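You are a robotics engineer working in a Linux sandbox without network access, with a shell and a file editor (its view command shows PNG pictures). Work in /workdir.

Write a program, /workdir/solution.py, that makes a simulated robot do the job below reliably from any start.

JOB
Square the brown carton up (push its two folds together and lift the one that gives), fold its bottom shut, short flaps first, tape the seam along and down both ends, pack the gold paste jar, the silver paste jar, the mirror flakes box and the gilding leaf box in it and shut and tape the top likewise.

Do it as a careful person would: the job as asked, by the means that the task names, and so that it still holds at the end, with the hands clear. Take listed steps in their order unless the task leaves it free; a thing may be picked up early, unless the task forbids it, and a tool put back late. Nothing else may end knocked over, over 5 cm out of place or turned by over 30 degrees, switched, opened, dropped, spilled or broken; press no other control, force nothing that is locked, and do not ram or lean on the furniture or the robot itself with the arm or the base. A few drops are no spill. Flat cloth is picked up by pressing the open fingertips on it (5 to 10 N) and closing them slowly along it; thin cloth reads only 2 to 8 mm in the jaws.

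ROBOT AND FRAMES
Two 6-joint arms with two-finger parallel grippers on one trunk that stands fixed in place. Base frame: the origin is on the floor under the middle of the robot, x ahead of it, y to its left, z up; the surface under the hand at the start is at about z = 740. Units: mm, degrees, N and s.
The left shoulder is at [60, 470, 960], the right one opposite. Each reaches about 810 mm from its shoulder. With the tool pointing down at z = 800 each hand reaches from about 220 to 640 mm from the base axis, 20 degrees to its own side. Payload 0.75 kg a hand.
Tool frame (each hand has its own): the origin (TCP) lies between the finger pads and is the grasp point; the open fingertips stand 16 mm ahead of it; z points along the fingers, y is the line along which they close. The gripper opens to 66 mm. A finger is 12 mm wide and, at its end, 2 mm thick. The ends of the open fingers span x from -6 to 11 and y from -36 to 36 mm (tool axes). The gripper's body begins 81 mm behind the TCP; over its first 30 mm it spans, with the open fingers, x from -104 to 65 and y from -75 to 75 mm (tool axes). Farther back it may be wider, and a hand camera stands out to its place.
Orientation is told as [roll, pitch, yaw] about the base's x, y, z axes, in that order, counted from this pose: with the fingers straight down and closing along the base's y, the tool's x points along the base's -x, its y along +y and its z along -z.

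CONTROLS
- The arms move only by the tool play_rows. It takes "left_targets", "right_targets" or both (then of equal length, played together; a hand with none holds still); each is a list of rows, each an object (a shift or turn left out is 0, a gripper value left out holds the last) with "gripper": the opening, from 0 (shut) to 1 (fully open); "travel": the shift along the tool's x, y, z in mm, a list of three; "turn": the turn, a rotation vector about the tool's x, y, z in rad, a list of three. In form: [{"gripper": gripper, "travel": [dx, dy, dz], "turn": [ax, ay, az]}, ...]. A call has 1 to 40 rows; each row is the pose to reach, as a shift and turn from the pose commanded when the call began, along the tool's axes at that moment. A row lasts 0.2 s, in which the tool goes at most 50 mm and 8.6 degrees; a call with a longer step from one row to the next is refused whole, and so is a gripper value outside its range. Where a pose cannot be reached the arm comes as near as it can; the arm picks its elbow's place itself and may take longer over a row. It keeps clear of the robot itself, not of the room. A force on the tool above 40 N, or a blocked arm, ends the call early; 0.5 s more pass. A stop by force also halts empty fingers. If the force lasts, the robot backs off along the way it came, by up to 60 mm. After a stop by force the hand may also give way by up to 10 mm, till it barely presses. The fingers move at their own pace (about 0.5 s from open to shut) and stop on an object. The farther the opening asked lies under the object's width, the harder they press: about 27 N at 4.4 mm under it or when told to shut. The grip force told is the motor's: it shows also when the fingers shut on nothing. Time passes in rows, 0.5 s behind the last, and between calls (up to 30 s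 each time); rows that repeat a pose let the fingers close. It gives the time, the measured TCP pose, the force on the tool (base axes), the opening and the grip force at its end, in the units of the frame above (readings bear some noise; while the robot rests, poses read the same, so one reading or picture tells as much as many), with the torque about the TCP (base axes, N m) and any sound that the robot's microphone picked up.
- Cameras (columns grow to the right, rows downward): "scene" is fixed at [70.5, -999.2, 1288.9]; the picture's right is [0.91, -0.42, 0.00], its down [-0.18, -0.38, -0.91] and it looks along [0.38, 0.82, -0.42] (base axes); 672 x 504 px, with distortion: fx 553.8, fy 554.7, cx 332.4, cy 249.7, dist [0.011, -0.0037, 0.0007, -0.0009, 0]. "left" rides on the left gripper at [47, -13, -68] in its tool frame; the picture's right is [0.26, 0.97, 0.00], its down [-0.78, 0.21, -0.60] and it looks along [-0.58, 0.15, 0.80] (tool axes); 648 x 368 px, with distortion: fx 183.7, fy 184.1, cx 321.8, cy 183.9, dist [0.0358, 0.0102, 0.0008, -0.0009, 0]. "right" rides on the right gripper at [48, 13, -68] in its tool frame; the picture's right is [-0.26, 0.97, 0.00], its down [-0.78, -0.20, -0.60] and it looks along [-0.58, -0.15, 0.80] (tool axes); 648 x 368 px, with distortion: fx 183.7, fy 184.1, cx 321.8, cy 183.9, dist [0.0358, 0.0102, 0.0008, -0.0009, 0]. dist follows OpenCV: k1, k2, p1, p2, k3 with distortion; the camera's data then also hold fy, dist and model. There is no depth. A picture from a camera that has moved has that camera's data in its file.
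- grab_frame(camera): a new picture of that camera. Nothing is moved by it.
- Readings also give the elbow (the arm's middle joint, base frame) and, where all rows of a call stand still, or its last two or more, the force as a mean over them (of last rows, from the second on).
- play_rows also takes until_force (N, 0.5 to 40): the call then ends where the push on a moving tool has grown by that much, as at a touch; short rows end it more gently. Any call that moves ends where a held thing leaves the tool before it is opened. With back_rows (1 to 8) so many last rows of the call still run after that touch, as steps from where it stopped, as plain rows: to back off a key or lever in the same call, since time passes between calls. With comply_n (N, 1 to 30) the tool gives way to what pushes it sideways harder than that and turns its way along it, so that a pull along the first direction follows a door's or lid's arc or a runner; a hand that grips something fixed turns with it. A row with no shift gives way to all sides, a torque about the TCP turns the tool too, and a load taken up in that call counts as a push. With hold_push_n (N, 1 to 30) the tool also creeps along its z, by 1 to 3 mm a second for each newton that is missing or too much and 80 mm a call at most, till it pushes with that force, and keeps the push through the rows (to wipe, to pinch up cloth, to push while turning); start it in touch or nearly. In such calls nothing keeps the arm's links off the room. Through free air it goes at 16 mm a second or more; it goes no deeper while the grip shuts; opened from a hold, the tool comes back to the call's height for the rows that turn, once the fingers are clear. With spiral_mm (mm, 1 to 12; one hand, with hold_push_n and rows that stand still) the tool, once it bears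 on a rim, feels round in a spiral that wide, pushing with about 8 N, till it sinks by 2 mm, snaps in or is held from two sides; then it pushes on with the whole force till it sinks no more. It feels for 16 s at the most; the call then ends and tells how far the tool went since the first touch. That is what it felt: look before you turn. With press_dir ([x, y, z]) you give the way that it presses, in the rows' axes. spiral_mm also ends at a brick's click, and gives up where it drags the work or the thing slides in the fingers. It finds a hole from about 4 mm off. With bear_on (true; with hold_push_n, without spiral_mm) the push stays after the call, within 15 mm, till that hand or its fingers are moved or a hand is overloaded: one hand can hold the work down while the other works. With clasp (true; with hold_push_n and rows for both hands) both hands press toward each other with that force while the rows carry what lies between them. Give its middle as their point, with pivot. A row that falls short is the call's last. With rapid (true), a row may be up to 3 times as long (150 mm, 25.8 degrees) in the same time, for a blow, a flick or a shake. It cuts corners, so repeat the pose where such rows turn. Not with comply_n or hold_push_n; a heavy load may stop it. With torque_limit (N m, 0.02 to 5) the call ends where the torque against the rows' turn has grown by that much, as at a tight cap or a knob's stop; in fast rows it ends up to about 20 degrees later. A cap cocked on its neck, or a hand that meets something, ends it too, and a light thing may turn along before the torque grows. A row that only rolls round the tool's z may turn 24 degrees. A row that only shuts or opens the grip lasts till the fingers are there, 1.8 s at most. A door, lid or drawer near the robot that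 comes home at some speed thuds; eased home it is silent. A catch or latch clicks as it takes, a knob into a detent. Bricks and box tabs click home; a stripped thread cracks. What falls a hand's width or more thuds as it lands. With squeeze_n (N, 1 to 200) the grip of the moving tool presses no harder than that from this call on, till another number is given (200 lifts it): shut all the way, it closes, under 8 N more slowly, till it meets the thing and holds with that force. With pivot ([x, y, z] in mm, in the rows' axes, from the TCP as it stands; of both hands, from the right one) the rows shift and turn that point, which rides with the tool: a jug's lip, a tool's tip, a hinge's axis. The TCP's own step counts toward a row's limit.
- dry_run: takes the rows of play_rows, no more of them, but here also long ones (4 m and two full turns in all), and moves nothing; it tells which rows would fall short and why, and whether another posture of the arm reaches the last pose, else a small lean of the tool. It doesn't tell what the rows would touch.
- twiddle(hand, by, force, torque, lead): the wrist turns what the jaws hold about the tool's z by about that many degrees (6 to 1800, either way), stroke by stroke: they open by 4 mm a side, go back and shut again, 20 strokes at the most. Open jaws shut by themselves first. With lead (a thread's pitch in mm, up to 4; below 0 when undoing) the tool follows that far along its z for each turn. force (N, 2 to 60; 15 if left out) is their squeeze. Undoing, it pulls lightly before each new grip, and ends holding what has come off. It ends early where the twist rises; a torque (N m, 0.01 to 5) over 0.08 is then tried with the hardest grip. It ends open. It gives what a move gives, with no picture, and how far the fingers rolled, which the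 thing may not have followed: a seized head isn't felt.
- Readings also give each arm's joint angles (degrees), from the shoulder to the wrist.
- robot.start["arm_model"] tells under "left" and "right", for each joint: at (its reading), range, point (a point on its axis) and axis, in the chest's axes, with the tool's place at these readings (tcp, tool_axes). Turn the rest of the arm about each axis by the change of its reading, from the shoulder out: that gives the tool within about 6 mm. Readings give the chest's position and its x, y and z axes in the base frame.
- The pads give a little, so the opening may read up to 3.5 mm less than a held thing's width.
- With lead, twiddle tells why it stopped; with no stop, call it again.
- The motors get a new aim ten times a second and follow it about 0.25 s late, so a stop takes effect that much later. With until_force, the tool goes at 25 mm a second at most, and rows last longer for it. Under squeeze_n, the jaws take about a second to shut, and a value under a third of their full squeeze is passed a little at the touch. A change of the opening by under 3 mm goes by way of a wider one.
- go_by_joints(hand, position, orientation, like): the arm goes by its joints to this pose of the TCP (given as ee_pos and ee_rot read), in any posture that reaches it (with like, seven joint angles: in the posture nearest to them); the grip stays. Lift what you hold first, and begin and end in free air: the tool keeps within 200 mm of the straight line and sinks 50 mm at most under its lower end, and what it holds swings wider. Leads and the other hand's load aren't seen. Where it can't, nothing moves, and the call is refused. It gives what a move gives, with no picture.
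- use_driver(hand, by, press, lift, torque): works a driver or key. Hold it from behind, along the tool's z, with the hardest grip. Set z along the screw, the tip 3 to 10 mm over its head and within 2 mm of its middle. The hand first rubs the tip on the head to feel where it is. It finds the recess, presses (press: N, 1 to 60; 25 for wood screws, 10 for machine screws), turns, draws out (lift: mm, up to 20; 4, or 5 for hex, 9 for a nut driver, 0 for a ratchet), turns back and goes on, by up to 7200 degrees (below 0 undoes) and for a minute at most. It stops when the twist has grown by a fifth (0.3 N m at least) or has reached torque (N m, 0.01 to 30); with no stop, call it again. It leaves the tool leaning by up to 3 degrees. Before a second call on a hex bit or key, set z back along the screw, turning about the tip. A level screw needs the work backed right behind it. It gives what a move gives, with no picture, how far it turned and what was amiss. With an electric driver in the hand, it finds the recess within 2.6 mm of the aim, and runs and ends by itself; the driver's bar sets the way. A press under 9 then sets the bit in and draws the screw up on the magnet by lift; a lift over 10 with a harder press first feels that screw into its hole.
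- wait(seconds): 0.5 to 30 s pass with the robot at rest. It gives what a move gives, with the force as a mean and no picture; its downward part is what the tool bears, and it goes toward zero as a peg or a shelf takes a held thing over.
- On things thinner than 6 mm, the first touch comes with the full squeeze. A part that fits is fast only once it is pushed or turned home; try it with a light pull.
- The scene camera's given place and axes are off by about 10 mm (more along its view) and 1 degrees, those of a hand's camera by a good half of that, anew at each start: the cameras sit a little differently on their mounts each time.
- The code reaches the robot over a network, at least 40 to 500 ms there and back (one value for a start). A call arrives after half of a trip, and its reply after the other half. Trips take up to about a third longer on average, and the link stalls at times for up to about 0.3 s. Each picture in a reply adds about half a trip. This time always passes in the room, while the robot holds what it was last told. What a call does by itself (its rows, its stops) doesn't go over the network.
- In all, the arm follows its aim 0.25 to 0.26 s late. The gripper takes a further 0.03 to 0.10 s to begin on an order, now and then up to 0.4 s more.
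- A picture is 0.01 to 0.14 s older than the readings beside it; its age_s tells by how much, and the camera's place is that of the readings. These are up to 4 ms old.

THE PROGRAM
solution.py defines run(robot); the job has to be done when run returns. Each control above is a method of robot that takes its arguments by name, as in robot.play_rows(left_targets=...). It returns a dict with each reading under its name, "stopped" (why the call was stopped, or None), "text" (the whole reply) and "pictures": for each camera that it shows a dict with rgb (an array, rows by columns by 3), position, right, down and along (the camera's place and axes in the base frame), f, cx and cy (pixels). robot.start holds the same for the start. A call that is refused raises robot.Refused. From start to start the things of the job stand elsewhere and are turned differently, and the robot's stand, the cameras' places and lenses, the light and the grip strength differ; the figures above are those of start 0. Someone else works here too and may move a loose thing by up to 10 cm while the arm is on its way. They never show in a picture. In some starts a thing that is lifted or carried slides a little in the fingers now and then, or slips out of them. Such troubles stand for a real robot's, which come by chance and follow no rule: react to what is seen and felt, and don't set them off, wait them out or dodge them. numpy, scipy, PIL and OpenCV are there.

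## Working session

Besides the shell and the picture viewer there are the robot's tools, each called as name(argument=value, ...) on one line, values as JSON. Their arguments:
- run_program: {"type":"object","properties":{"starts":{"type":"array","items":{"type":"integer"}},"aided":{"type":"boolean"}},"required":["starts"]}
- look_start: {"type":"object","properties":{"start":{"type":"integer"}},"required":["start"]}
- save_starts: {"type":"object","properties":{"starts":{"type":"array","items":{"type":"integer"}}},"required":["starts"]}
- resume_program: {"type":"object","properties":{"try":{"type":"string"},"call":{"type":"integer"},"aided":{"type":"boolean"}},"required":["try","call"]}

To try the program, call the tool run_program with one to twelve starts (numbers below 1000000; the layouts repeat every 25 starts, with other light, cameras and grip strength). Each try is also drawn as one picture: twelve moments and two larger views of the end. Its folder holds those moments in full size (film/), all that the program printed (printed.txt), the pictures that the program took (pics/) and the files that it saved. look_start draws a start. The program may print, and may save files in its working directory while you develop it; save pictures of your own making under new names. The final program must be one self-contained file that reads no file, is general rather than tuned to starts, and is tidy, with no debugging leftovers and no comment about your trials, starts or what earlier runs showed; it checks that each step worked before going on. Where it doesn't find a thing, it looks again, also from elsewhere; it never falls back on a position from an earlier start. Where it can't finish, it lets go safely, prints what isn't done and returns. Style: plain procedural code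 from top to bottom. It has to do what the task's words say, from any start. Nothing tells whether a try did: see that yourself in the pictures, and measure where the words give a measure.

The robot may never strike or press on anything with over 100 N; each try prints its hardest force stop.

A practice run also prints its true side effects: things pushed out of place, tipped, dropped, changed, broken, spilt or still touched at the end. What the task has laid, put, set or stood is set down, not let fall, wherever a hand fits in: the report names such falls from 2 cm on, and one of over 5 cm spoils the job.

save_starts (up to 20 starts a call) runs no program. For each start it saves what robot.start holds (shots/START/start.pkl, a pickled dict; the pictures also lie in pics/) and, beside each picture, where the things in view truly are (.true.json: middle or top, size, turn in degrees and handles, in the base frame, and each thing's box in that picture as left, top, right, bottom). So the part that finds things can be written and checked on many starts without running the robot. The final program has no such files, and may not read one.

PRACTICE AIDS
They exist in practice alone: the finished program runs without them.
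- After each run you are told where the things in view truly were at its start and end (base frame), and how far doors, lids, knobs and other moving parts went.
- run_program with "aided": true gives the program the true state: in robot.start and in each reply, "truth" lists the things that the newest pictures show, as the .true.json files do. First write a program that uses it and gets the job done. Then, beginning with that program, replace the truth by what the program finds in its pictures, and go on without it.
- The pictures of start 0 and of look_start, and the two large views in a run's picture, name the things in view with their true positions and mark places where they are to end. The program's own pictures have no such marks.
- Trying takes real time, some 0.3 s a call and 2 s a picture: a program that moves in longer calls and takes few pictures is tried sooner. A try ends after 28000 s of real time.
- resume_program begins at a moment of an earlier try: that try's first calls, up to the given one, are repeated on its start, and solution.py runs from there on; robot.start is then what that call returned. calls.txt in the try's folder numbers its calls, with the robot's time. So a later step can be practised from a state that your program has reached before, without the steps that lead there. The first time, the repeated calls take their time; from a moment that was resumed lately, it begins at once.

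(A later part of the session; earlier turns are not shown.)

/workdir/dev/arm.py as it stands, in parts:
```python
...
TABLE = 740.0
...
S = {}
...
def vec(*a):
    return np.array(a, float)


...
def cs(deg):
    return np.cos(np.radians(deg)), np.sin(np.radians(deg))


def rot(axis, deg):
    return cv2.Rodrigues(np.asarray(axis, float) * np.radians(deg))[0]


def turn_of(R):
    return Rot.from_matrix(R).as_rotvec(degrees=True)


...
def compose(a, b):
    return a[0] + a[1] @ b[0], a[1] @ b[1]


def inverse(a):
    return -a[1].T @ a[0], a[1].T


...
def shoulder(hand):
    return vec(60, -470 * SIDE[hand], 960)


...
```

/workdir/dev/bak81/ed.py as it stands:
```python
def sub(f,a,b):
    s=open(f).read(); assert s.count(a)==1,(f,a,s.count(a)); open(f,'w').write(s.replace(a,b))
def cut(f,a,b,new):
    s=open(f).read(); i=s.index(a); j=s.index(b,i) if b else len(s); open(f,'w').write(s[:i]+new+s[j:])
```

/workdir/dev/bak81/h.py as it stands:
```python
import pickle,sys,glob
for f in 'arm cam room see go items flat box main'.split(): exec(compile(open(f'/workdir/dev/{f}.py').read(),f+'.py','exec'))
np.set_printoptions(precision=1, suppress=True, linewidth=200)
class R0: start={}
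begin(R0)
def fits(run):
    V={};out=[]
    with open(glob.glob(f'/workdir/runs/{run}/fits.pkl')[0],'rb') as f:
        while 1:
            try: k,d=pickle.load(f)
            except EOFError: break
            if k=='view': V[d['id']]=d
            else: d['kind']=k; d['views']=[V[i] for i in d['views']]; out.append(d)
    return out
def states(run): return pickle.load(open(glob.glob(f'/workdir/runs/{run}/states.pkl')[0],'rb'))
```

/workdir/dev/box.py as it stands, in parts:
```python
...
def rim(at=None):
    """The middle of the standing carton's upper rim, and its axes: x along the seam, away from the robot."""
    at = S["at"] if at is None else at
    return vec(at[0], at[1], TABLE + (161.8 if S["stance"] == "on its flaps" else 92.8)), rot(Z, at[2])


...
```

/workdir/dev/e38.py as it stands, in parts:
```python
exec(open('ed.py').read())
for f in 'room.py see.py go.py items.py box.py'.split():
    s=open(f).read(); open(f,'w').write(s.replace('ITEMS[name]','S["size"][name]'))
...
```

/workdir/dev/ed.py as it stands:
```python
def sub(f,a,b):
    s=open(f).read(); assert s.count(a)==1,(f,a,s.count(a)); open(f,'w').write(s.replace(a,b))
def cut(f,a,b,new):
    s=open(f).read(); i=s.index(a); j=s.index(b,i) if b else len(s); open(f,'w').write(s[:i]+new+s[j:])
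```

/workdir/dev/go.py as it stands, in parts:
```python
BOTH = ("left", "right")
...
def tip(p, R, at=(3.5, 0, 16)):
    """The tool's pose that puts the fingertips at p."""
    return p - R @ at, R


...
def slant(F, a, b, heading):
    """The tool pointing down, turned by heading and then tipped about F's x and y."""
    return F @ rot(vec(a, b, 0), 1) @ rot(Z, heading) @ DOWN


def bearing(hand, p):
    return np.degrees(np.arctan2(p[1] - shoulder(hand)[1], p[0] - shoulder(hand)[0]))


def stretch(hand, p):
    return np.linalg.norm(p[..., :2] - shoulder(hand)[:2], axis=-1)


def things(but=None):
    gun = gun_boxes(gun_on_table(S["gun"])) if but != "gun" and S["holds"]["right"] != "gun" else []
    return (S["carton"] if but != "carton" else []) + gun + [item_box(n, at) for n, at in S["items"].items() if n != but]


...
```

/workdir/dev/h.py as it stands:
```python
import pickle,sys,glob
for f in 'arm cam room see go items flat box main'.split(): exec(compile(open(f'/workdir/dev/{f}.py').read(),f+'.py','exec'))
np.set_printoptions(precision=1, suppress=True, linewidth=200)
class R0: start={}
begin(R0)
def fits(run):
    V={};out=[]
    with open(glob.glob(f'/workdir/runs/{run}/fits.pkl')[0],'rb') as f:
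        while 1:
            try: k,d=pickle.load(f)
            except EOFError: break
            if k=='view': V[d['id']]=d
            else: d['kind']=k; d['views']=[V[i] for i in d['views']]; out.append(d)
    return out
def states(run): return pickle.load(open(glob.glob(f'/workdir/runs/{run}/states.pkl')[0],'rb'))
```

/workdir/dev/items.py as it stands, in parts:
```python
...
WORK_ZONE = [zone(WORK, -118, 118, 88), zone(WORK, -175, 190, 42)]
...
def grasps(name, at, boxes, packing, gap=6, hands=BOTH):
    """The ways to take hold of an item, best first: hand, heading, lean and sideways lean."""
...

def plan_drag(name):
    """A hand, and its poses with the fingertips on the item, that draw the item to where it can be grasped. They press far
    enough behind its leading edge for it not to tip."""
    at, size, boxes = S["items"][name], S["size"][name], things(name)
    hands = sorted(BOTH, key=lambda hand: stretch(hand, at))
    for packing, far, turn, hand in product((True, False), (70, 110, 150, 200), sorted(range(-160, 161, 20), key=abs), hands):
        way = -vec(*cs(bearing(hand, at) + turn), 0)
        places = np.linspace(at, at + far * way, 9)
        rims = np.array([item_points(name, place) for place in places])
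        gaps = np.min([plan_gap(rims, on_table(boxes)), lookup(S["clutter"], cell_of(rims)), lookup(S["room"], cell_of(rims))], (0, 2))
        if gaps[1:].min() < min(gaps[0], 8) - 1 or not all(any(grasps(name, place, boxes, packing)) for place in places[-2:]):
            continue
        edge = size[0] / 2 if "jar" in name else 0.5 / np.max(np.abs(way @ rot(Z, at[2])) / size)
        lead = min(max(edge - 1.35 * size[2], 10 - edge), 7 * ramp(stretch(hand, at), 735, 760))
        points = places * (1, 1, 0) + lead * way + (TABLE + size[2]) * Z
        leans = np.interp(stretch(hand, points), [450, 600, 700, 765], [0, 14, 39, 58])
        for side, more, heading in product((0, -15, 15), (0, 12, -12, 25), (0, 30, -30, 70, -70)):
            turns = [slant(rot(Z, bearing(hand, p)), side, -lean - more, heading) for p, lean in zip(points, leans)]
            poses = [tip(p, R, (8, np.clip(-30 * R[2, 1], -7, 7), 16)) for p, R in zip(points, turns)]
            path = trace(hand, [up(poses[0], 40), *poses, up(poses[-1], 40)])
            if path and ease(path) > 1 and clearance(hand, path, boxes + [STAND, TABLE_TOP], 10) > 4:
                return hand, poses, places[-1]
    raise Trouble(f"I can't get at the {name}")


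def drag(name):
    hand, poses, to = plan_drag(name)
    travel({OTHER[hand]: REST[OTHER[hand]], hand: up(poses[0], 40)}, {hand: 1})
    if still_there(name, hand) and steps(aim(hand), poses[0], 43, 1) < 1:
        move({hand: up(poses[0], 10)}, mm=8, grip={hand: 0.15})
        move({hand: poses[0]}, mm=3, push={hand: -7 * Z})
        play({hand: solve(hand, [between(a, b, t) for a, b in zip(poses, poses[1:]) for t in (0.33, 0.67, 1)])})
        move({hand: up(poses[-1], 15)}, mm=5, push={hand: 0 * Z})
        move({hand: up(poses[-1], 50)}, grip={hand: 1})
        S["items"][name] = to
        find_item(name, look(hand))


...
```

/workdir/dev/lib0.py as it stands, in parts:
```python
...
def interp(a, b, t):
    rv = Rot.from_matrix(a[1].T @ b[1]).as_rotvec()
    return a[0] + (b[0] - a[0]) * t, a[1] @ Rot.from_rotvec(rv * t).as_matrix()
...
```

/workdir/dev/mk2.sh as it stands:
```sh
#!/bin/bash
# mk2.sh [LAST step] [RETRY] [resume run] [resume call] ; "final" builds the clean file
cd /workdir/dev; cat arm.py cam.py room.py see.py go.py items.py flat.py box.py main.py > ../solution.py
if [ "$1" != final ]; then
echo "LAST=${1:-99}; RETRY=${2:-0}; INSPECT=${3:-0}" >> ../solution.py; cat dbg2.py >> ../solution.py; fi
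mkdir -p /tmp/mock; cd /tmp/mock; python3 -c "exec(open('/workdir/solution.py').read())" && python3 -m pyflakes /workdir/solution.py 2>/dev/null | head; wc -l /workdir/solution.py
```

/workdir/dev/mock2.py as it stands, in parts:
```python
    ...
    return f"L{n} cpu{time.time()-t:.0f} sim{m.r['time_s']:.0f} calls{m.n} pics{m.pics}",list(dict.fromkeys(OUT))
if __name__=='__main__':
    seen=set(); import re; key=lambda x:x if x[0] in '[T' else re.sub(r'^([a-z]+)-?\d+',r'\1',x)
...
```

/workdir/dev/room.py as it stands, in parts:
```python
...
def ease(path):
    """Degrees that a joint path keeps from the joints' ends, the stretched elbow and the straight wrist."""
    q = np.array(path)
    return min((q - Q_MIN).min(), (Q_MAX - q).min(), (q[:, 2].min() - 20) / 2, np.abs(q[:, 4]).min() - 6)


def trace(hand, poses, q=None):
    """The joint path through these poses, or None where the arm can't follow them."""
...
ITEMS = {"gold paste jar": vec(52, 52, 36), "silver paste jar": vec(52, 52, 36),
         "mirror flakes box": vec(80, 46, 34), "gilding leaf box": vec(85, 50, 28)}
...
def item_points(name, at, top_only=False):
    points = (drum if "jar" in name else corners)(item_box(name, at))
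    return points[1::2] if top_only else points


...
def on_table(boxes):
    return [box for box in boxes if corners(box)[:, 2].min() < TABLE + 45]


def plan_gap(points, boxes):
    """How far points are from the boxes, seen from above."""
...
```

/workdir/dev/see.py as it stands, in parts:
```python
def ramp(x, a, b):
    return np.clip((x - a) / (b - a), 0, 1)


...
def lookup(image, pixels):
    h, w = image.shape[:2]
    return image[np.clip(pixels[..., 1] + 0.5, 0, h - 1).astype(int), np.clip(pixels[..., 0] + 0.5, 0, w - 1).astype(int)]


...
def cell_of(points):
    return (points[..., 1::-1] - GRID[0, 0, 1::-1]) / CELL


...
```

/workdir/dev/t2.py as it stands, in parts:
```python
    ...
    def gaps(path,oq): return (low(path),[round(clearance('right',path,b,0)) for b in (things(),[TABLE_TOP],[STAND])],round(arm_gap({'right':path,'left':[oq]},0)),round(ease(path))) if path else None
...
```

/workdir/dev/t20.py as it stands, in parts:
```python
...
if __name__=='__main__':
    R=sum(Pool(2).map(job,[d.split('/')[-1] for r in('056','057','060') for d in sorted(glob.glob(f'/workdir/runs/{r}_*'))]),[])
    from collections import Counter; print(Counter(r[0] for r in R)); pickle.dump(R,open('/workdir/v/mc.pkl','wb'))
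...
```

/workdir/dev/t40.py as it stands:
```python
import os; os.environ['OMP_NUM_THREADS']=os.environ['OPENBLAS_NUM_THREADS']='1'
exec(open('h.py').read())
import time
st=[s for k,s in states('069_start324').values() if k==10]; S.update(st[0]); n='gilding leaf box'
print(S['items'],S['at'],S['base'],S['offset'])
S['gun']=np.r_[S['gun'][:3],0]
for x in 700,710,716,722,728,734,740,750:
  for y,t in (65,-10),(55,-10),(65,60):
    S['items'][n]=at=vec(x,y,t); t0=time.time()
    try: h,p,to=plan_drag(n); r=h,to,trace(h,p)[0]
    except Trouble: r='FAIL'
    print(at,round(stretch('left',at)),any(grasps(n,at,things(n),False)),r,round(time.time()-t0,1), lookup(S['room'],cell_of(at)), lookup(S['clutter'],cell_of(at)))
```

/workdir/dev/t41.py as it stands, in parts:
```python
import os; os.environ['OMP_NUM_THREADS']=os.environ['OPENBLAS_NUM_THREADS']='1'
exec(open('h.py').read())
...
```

View /workdir/v/b.png

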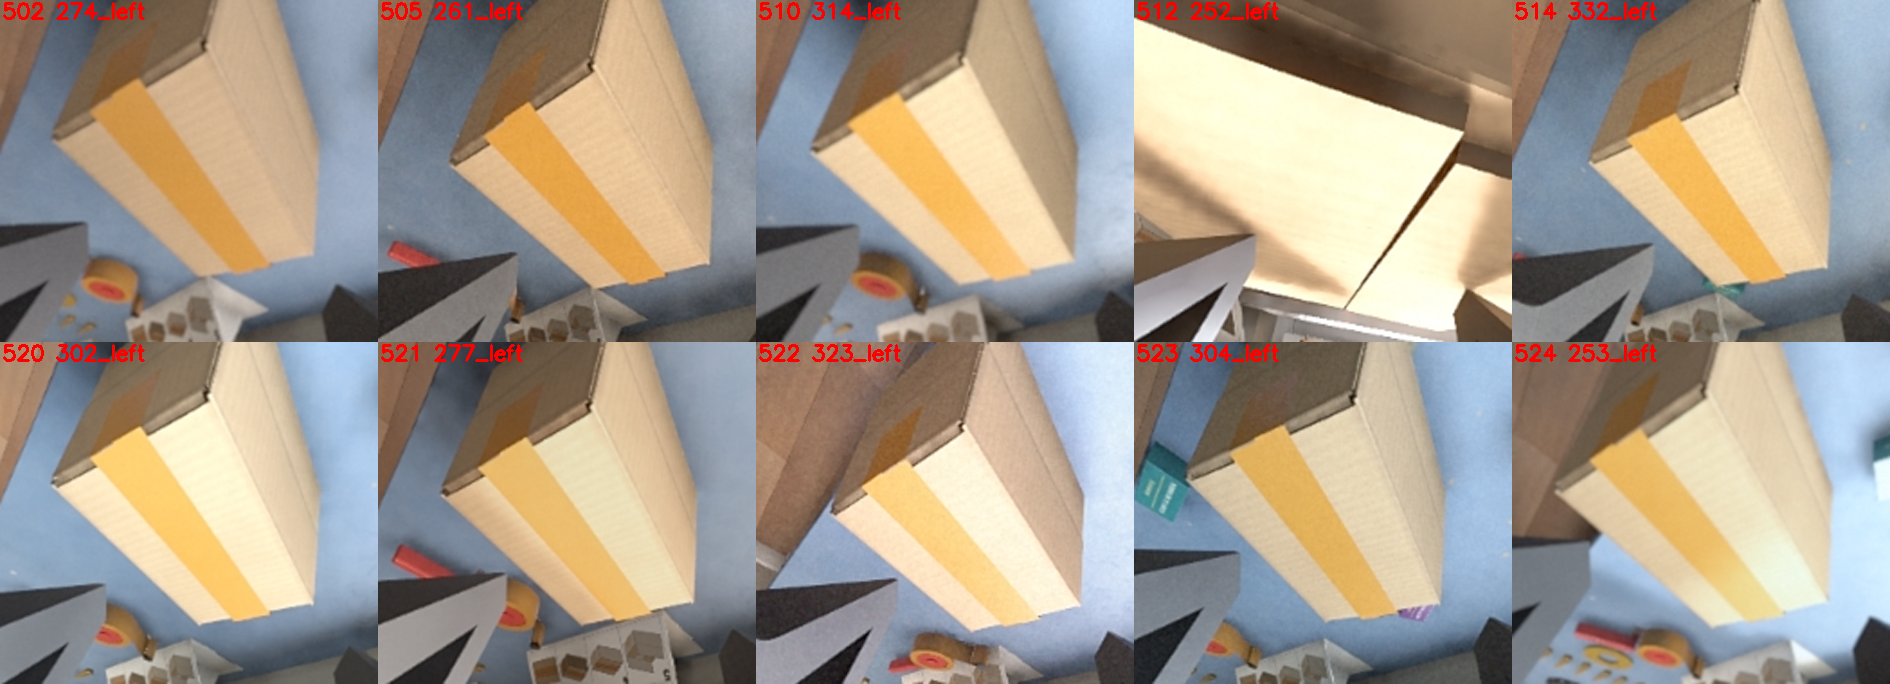

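View /workdir/v/a.png

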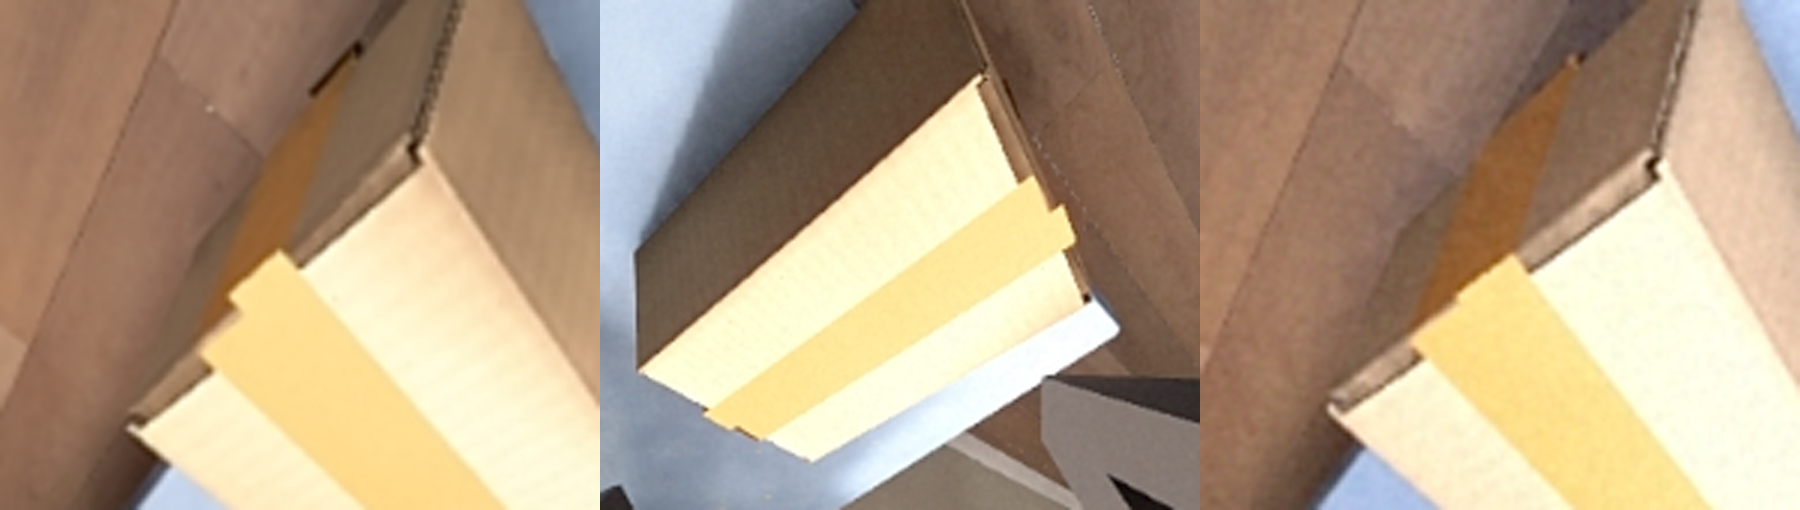

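```bash
cd /workdir/dev && python3 - <<'E'
exec(open('ed.py').read())
sub('items.py','''def plan_drag(name):
    """A hand, and its poses with the fingertips on the item, that draw the item to where it can be grasped. They press far
    enough behind its leading edge for it not to tip."""
    at, size, boxes = S["items"][name], S["size"][name], things(name)
    hands = sorted(BOTH, key=lambda hand: stretch(hand, at))
    for packing, far, turn, hand in product((True, False), (70, 110, 150, 200), sorted(range(-160, 161, 20), key=abs), hands):
        way = -vec(*cs(bearing(hand, at) + turn), 0)
        places = np.linspace(at, at + far * way, 9)
''','''def press_spot(name, hand, way):
    """Where a hand can press on an item's top, far enough behind the leading edge for it not to tip when drawn this way.
    The spot is given from the item's middle."""
    at, size = S["items"][name], S["size"][name]
    spots = vec(*product(range(-34, 35, 2), range(-34, 35, 2), [0]))
    inside, tipping = [size[0] / 2 - np.linalg.norm(p, axis=1) if "jar" in name else (size / 2 - np.abs(p @ rot(Z, at[2])))[:, :2].min(1)
                       for p in (spots, spots + 1.35 * size[2] * way)]
    far = stretch(hand, at + spots - S["base"][hand][0]) - 5 * S["offset"][hand][1]
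    good = (inside > 8.5) & (tipping > -0.33 * size[2]) & (far < 748)
    cost = np.linalg.norm(spots, axis=1) + 3 * (np.maximum(-tipping, 0) + np.maximum(far - 735, 0)) + 4 * np.maximum(10 - inside, 0)
    return spots[good][np.argmin(cost[good])] if good.any() else None


def plan_drag(name):
    """A hand, and its poses with the fingertips on the item, that draw the item to where it can be grasped."""
    at, boxes = S["items"][name], things(name)
    hands = sorted(BOTH, key=lambda hand: stretch(hand, at))
    for packing, far, turn, hand in product((True, False), (70, 110, 150, 200), sorted(range(-165, 166, 15), key=abs), hands):
        way = -vec(*cs(bearing(hand, at) + turn), 0)
        places, spot = np.linspace(at, at + far * way, 9), press_spot(name, hand, way)
        if spot is None:
            continue
''')
sub('items.py','''        edge = size[0] / 2 if "jar" in name else 0.5 / np.max(np.abs(way @ rot(Z, at[2])) / size)
        lead = min(max(edge - 1.35 * size[2], 10 - edge), 7 * ramp(stretch(hand, at), 735, 760))
        points = places * (1, 1, 0) + lead * way + (TABLE + size[2]) * Z
        leans = np.interp(stretch(hand, points), [450, 600, 700, 765], [0, 14, 39, 58])
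        for side, more, heading in product((0, -15, 15), (0, 12, -12, 25), (0, 30, -30, 70, -70)):
''','''        points = places * (1, 1, 0) + spot + (TABLE + S["size"][name][2]) * Z
        leans = np.interp(stretch(hand, points - S["base"][hand][0]), [450, 600, 700, 748], [0, 14, 39, 56])
        for side, more, heading in product((0, -15, 15), (0, 12, -12, 25), (0, 30, -30, 70, -70)):
''')
E
sed -i 's/^for x in .*/for x in 690,700,710,716,722,728,734,740:/' t40.py; python3 t40.py | tail -24; cat > t43.py <<'E'
exec(open('h.py').read())
for d in sorted(glob.glob('/workdir/runs/077_*')):
    S.update([s for k,s in states(d.split('/')[-1]).values() if k==7][0])
    for h in BOTH:
        best=0
        for r in range(720,790,1):
            b=-30*(h=='left')+20*(h!='left'); p=shoulder(h)*(1,1,0)+r*vec(*cs(b),0)+768*Z
            lean=np.interp(stretch(h,p-S['base'][h][0]),[450,600,700,748],[0,14,39,56])
            path=trace(h,[tip(p,slant(rot(Z,b),0,-lean,0),(8,0,16))])
            if path and ease(path)>1: best=r,round(stretch(h,p-S['base'][h][0])),round(stretch(h,compose(inverse(S['base'][h]),(p,np.eye(3)))[0])),path[0]
        print(h,best,S['offset'][h][1].round(1),S['base'][h][0],turn_of(S['base'][h][1]))
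E
python3 t43.py
```

```text
[690.  65. -10.] 749 False ('left', array([631.1, 102.9, -10. ]), array([33.8, 68.5, 41.4, -0.1, 20.5,  0.5])) 0.0 225.0 321.81396
[690.  55. -10.] 754 False ('left', array([598.1, 115.5, -10. ]), array([33.9, 68.6, 41.3, -0.1, 20.1,  0.5])) 0.1 235.0 311.81396
[690.  65.  60.] 749 False FAIL 2.4 225.0 321.81396
[700.  65. -10.] 757 False ('left', array([607. , 123.8, -10. ]), array([ 28.6,  67.8,  52.2, 102.2,  16. , -96.5])) 0.2 225.0 319.84497
[700.  55. -10.] 763 False ('left', array([650., 153., -10.]), array([34.8, 68.7, 41.3, -0.1, 19.8,  0.5])) 0.4 235.0 309.84497
[700.  65.  60.] 757 False FAIL 2.0 225.0 319.84497
[710.  65. -10.] 766 False ('left', array([658.2, 162.1, -10. ]), array([ 29.5,  67.9,  52.1, 102.8,  16. , -97.1])) 0.4 225.0 317.87598
[710.  55. -10.] 771 False ('left', array([659.3, 152.6, -10. ]), array([  30.2,   68.6,   51.3,  106. ,   16.1, -100.3])) 0.3 235.0 307.87598
[710.  65.  60.] 766 False FAIL 0.8 225.0 317.87598
[716.  65. -10.] 771 False ('left', array([681.5, 211. , -10. ]), array([33.9, 68.6, 41.3, -0.1, 20.1,  0.5])) 0.6 225.0 316.89148
[716.  55. -10.] 776 False FAIL 2.0 235.0 306.89148
[716.  65.  60.] 771 False FAIL 0.8 225.0 316.89148
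[722.  65. -10.] 776 False ('left', array([650.3, 196.8, -10. ]), array([  28.9,   68.8,   51. ,  106.5,   16.1, -100.8])) 0.2 225.0 315.90698
[722.  55. -10.] 781 False FAIL 1.1 235.0 305.90698
[722.  65.  60.] 776 False FAIL 0.2 225.0 315.90698
[728.  65. -10.] 781 False FAIL 0.8 224.92249 313.938
[728.  55. -10.] 786 False FAIL 0.5 234.92249 303.938
[728.  65.  60.] 781 False FAIL 0.2 224.92249 313.938
[734.  65. -10.] 786 False FAIL 0.3 223.93799 312.9535
[734.  55. -10.] 792 False FAIL 0.3 233.93799 302.9535
[734.  65.  60.] 786 False FAIL 0.2 223.93799 312.9535
[740.  65. -10.] 791 False FAIL 0.3 222.95349 311.969
[740.  55. -10.] 797 False FAIL 0.2 232.95349 301.969
[740.  65.  60.] 791 False FAIL 0.2 222.95349 311.969
left (753, 750, 753, array([30.3, 69. , 43.3, -1.3, 11.8,  1. ])) 0.0 [ 0.7 -4.4 -1.2] [-0.3  0.1  0.2]
right (747, 740, 746, array([20.2, 68.8, 43.1, -0.1, 15.4,  0.3])) -0.1 [ 7.8 -0.3 -1.4] [ 0.1 -0.5 -0.1]
left (750, 749, 751, array([31.3, 68.7, 44.7, -1.9, 10.3,  2.1])) -0.1 [5.  6.2 2.4] [0.2 0.2 0.8]
right (746, 741, 747, array([19.9, 68.9, 43.1, -1.4, 15.1,  1.4])) 0.3 [ 4.   3.  -1.1] [ 0.4 -0.5  0.4]
left (752, 761, 753, array([29.2, 68.8, 43.7,  0.1, 11.4,  0. ])) 0.1 [-7.3  4.8 -3.2] [ 0.2  0.  -0.8]
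right (751, 750, 750, array([19.5, 68.9, 44.7,  0.9, 10.8, -0.4])) -0.3 [ 3.4 -7.5 -4.1] [-0.4 -0.5  0.6]
left (754, 757, 755, array([30.2, 69. , 42.8,  0.1, 12.1,  0.1])) -0.5 [-0.2  5.2 -5.8] [0.3 0.1 0.1]
right (753, 757, 754, array([19.9, 68.9, 43.2, -1.4, 11.7,  1. ])) -0.7 [-6.2  5.3  0.9] [0.4 0.3 0.1]
left (752, 753, 752, array([30.5, 68.8, 44.4, -0.3, 10.6,  0.5])) 0.4 [1.3 3.5 1.6] [0.2 0.2 0.4]
right (750, 748, 750, array([19.4, 68.8, 44.6, -0.2, 11.1,  0.2])) -0.2 [ 0.9  2.9 -1.4] [ 0.2 -0.4  0.6]
left (750, 751, 750, array([29.7, 68.8, 44.8,  0.4, 10.6, -0.2])) 0.3 [ 0.3  3.1 -0.6] [ 0.1 -0.2 -0.4]
right (752, 746, 751, array([20. , 68.9, 43.6, -0.5, 12.5,  0.5])) -0.2 [ 5.2  3.1 -2. ] [ 0.2 -0.3  0. ]
left (749, 746, 750, array([30.7, 68.9, 44. , -1.5, 11.8,  1.6])) 0.4 [4.  1.2 2.2] [-0.1 -0.   0.4]
right (745, 740, 746, array([20.5, 69. , 43.5, -1.4, 14.8,  1.4])) 0.5 [5.1 1.5 5.8] [ 0.3 -0.2 -0.2]
left (752, 762, 753, array([29.2, 68.8, 43.9,  1.5, 11.1, -1.3])) 0.3 [-8.6  4.6 -2. ] [ 0.3  0.1 -0.6]
right (749, 739, 746, array([20. , 68.9, 42.7,  1. , 16.2, -0.7])) -0.1 [11.4 -0.8 -3. ] [-0.2 -0.5 -0.1]
left (735, 721, 734, array([30.9, 69. , 39.8,  0.3, 25.7,  0.4])) 0.4 [19.9  5.4 -1.9] [ 0.1 -0.9  0.6]
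right (750, 752, 752, array([20.5, 69. , 44. , -1.9, 10.8,  1.8])) -0.2 [-2.  -1.5  3.2] [ 0.1  0.2 -0.2]Traceback (most recent call last):
  File "/workdir/dev/t43.py", line 3, in <module>
    S.update([s for k,s in states(d.split('/')[-1]).values() if k==7][0])
             ~~~~~~~~~~~~~~~~~~~~~~~~~~~~~~~~~~~~~~~~~~~~~~~~~~~~~~~~^^^
IndexError: list index out of range
```

```bash
cd /workdir/dev && python3 - <<'E'
exec(open('ed.py').read())
sub('items.py','''    far = stretch(hand, at + spots - S["base"][hand][0]) - 5 * S["offset"][hand][1]
    good = (inside > 8.5) & (tipping > -0.33 * size[2]) & (far < 748)
    cost = np.linalg.norm(spots, axis=1) + 3 * (np.maximum(-tipping, 0) + np.maximum(far - 735, 0)) + 4 * np.maximum(10 - inside, 0)
''','''    far = stretch(hand, at + spots)
    good = (inside > 8.5) & (tipping > -0.33 * size[2]) & (far < 752)
    cost = np.linalg.norm(spots, axis=1) + vec(3, 4, 5) @ np.maximum([-tipping, 10 - inside, far - 738], 0)
''')
sub('items.py','np.interp(stretch(hand, points - S["base"][hand][0]), [450, 600, 700, 748], [0, 14, 39, 56])','np.interp(stretch(hand, points), [450, 600, 700, 735, 750], [0, 14, 39, 51, 55])')
sub('items.py','that draw the item to where it can be grasped."""','that draw the item to where it can be grasped, or else nearer."""')
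sub('items.py','product((True, False), (70,','product((True, False, None), (70,')
sub('items.py','''        if gaps[1:].min() < min(gaps[0], 8) - 1 or not all(any(grasps(name, place, boxes, packing)) for place in places[-2:]):
''','''        gains = (stretch(hand, p) < stretch(hands[0], at) - 12 if packing is None else any(grasps(name, p, boxes, packing)) for p in places[-2:])
        if gaps[1:].min() < min(gaps[0], 8) - 1 or not all(gains):
''')
E
python3 t40.py | tail -24
```

```text
[690.  65. -10.] 749 False ('left', array([631.1, 102.9, -10. ]), array([33.2, 66.3, 47. , -0.2, 15.2,  0.7])) 0.0 225.0 321.81396
[690.  55. -10.] 754 False ('left', array([598.1, 115.5, -10. ]), array([33.8, 66.3, 47. , -0.2, 15.3,  0.6])) 0.1 235.0 311.81396
[690.  65.  60.] 749 False ('left', array([657.9, 127.2,  60. ]), array([33.7, 68.1, 44.6, -0.3, 13.5,  0.8])) 2.3 225.0 321.81396
[700.  65. -10.] 757 False ('left', array([607. , 123.8, -10. ]), array([32.7, 66.3, 47. , -0.2, 15.2,  0.7])) 0.1 225.0 319.84497
[700.  55. -10.] 763 False ('left', array([607.7, 114.8, -10. ]), array([33.3, 66.8, 46.3, -0.3, 14.7,  0.7])) 0.1 235.0 309.84497
[700.  65.  60.] 757 False ('left', array([684.6, 133.3,  60. ]), array([33.1, 68.5, 44.1, -0.4, 13.1,  0.8])) 1.1 225.0 319.84497
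[710.  65. -10.] 766 False ('left', array([616.6, 123.2, -10. ]), array([32.4, 67.7, 45.2, -0.3, 13.8,  0.8])) 0.1 225.0 317.87598
[710.  55. -10.] 771 False ('left', array([617.3, 114.2, -10. ]), array([33. , 69. , 43.2, -0.4, 13.3,  0.8])) 0.1 235.0 307.87598
[710.  65.  60.] 766 False ('left', array([730.4, 132. ,  60. ]), array([32.7, 68.9, 43.5, -0.4, 13.1,  0.8])) 1.0 225.0 317.87598
[716.  65. -10.] 771 False ('left', array([622.4, 122.8, -10. ]), array([32.1, 68.9, 43.4, -0.4, 13.2,  0.8])) 0.1 225.0 316.89148
[716.  55. -10.] 776 False ('left', array([646.3, 187.8, -10. ]), array([33.8, 68.8, 43.7, -0.4, 13. ,  0.8])) 0.1 235.0 306.89148
[716.  65.  60.] 771 False FAIL 0.2 225.0 316.89148
[722.  65. -10.] 776 False ('left', array([650.3, 196.8, -10. ]), array([32.9, 68.7, 43.9, -0.4, 13. ,  0.8])) 0.1 225.0 315.90698
[722.  55. -10.] 781 False ('left', array([670.7,   7.3, -10. ]), array([32.9, 68.7, 43.9, -0.4, 13. ,  0.8])) 0.9 235.0 305.90698
[722.  65.  60.] 776 False FAIL 0.3 225.0 315.90698
[728.  65. -10.] 781 False ('left', array([677.5,  16.6, -10. ]), array([31.9, 68.4, 44.3, -0.4, 13.2,  0.8])) 0.7 224.92249 313.938
[728.  55. -10.] 786 False FAIL 0.4 234.92249 303.938
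[728.  65.  60.] 781 False FAIL 0.2 224.92249 313.938
[734.  65. -10.] 786 False FAIL 0.4 223.93799 312.9535
[734.  55. -10.] 792 False FAIL 0.2 233.93799 302.9535
[734.  65.  60.] 786 False FAIL 0.2 223.93799 312.9535
[740.  65. -10.] 791 False FAIL 0.3 222.95349 311.969
[740.  55. -10.] 797 False FAIL 0.2 232.95349 301.969
[740.  65.  60.] 791 False FAIL 0.3 222.95349 311.969
```

```bash
cd /workdir/dev && grep -l "drag" ../runs/0[4-7]*/trace.txt | sed 's/.*runs.//;s/.trace.txt//' | xargs; cat > t44.py <<'E'
import os; os.environ['OMP_NUM_THREADS']=os.environ['OPENBLAS_NUM_THREADS']='1'
exec(open('h.py').read())
old=open('bak81/items.py').read(); exec(old[old.index('def plan_drag'):old.index('def drag')].replace('plan_drag','plan_old'))
from multiprocessing import Pool
import time
def job(d):
    st=[s for k,s in states(d).values() if k==7]
    if not st: return []
    S.update(st[0]); S['gun']=np.r_[S['gun'][:3],0]; rng=np.random.default_rng(int(d.split('start')[1])); out=[]
    for n in ITEMS:
        at0=S['items'][n]
        for i in range(5):
            for _ in range(99):
                at=at0+np.r_[rng.uniform(60,100)*vec(*cs(rng.uniform(0,360))),rng.uniform(-20,20)]; S['items'][n]=at
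                if plan_gap(np.vstack([item_points(n,at),at]),on_table(things(n))).min()>8 and lookup(S['room'],cell_of(at))>35 and lookup(S['clutter'],cell_of(at))>40 and plan_gap(at,WORK_ZONE[:1])>0: break
            t=time.time()
            if any(grasps(n,at,things(n),False)): r='ok'
            else:
                r=''
                for f in plan_old,plan_drag:
                    S['items'][n]=at; t=time.time()
                    try:
                        for k in range(1,5):
                            S['items'][n]=f(n)[2]
                            if any(grasps(n,S['items'][n],things(n),False)): break
                        else: raise Trouble
                        r+=f'drag{k} '
                    except Trouble: r+='FAIL '
            out.append((r,d,n,at,(at*(1,1,0)-rim()[0])@rim()[1],time.time()-t))
        S['items'].pop(n)
    return out
if __name__=='__main__':
    R=sum(Pool(2).map(job,[d.split('/')[-1] for r in('069','077') for d in sorted(glob.glob(f'/workdir/runs/{r}_*'))],1),[])
    from collections import Counter; print(Counter(r[0] for r in R))
    for r in R:
        if 'FAIL' in r[0]: print(r[0],r[1][-3:],r[2][:3],np.int32(r[3]),np.int32(r[4][:2]),[int(stretch(h,r[3])) for h in BOTH],round(r[5]))
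E
time timeout 400 python3 t44.py
```

```text
057_start140 060_start133 060_start152 061_start187 061_start197 061_start198 062_start215 064_start212 064_start215 064_start223 069_start303 069_start315 070_start312 070_start318 070_start343 074_start412 074_start418 077_start418
Counter({'ok': 295, 'drag1 drag1 ': 27, 'FAIL FAIL ': 17, 'FAIL drag1 ': 1})
FAIL FAIL  303 mir [424  90 -60] [  2 133] [526, 669] 6
FAIL FAIL  315 gil [686   6 146] [284 136] [779, 787] 2
FAIL FAIL  322 mir [403  92 -26] [ -8 124] [510, 659] 13
FAIL FAIL  322 mir [402 100 -30] [-11 131] [503, 665] 14
FAIL FAIL  324 gol [428  90   9] [ 12 133] [529, 670] 13
FAIL FAIL  426 mir [ 326  187 -105] [-119  194] [388, 709] 1
FAIL drag1  426 mir [ 284   98 -123] [-130   97] [433, 611] 0
FAIL FAIL  428 mir [377 105 -42] [-41 135] [483, 657] 3
FAIL FAIL  428 mir [397  92 -47] [-18 129] [506, 655] 5
FAIL FAIL  428 gil [439  81 -43] [ 24 132] [543, 669] 20
FAIL FAIL  428 gil [516  53 -46] [106 130] [618, 694] 24
FAIL FAIL  431 gol [432  98 -52] [ 17 143] [525, 679] 5
FAIL FAIL  431 gol [432  61 -67] [ 28 107] [552, 649] 12
FAIL FAIL  431 mir [372 111  -3] [-43 136] [475, 660] 18
FAIL FAIL  431 mir [353 103  10] [-58 122] [469, 643] 11
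FAIL FAIL  433 mir [ 550   -2 -101] [165  84] [681, 677] 16
FAIL FAIL  433 mir [515   0 -91] [131  76] [654, 654] 12
FAIL FAIL  434 mir [404  87 -29] [  0 126] [515, 655] 26
real	2m54.795s
user	5m42.853s
sys	0m0.173s
```

```bash
cd /workdir/dev && for r in 069_start303 069_start315 070_start312 070_start318 070_start343 077_start418 064_start223; do echo $r $(grep -c drag ../runs/$r/trace.txt) $(grep drag ../runs/$r/trace.txt | head -1 | cut -c1-110); done; ./mk2.sh 10 1 0
```

```text
069_start303 8 #436 757s pack>take>drag:1182 L[430 107 827]e[-1 0 0]F[1 0 4]w66.1 q92 R[312 -369 1031]e[2 1 1]F[5 2 1]w66.1 q
069_start315 9 #388 732s pack>take>drag:1182 L[310 370 1029]e[0 0 -1]F[5 -2 1]w65.9 q113 R[598 -11 829]e[1 1 2]F[4 3 1]w65.9
070_start312 8 #391 640s pack>take>drag:1182 L[624 32 824]e[2 -1 -3]F[4 -2 3]w66.0 q43 R[311 -370 1031]e[1 0 1]F[-4 -2 -2]w66
070_start318 9 #397 660s pack>take>drag:1182 L[310 370 1030]e[0 0 0]F[7 -2 3]w66.0 q113 R[634 -152 834]e[2 1 3]F[-13 -6 1]w66
070_start343 9 #372 751s pack>take>drag:1182 L[310 372 1030]e[0 2 0]F[6 -4 2]w66.0 q113 R[630 -150 831]e[1 -1 -1]F[-10 -7 0]w
077_start418 14 #422 705s pack>take>drag:1211 L[311 370 1030]e[1 0 0]F[4 -2 1]w66.0 q112 R[678 -143 832]e[1 0 0]F[-13 -6 2]w66
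064_start223 8 #421 632s pack>take>drag:1182 L[312 370 1031]e[2 0 1]F[7 -4 1]w66.0 q112 R[663 -144 829]e[1 -2 3]F[-12 -6 2]w6
2308 /workdir/solution.py
```

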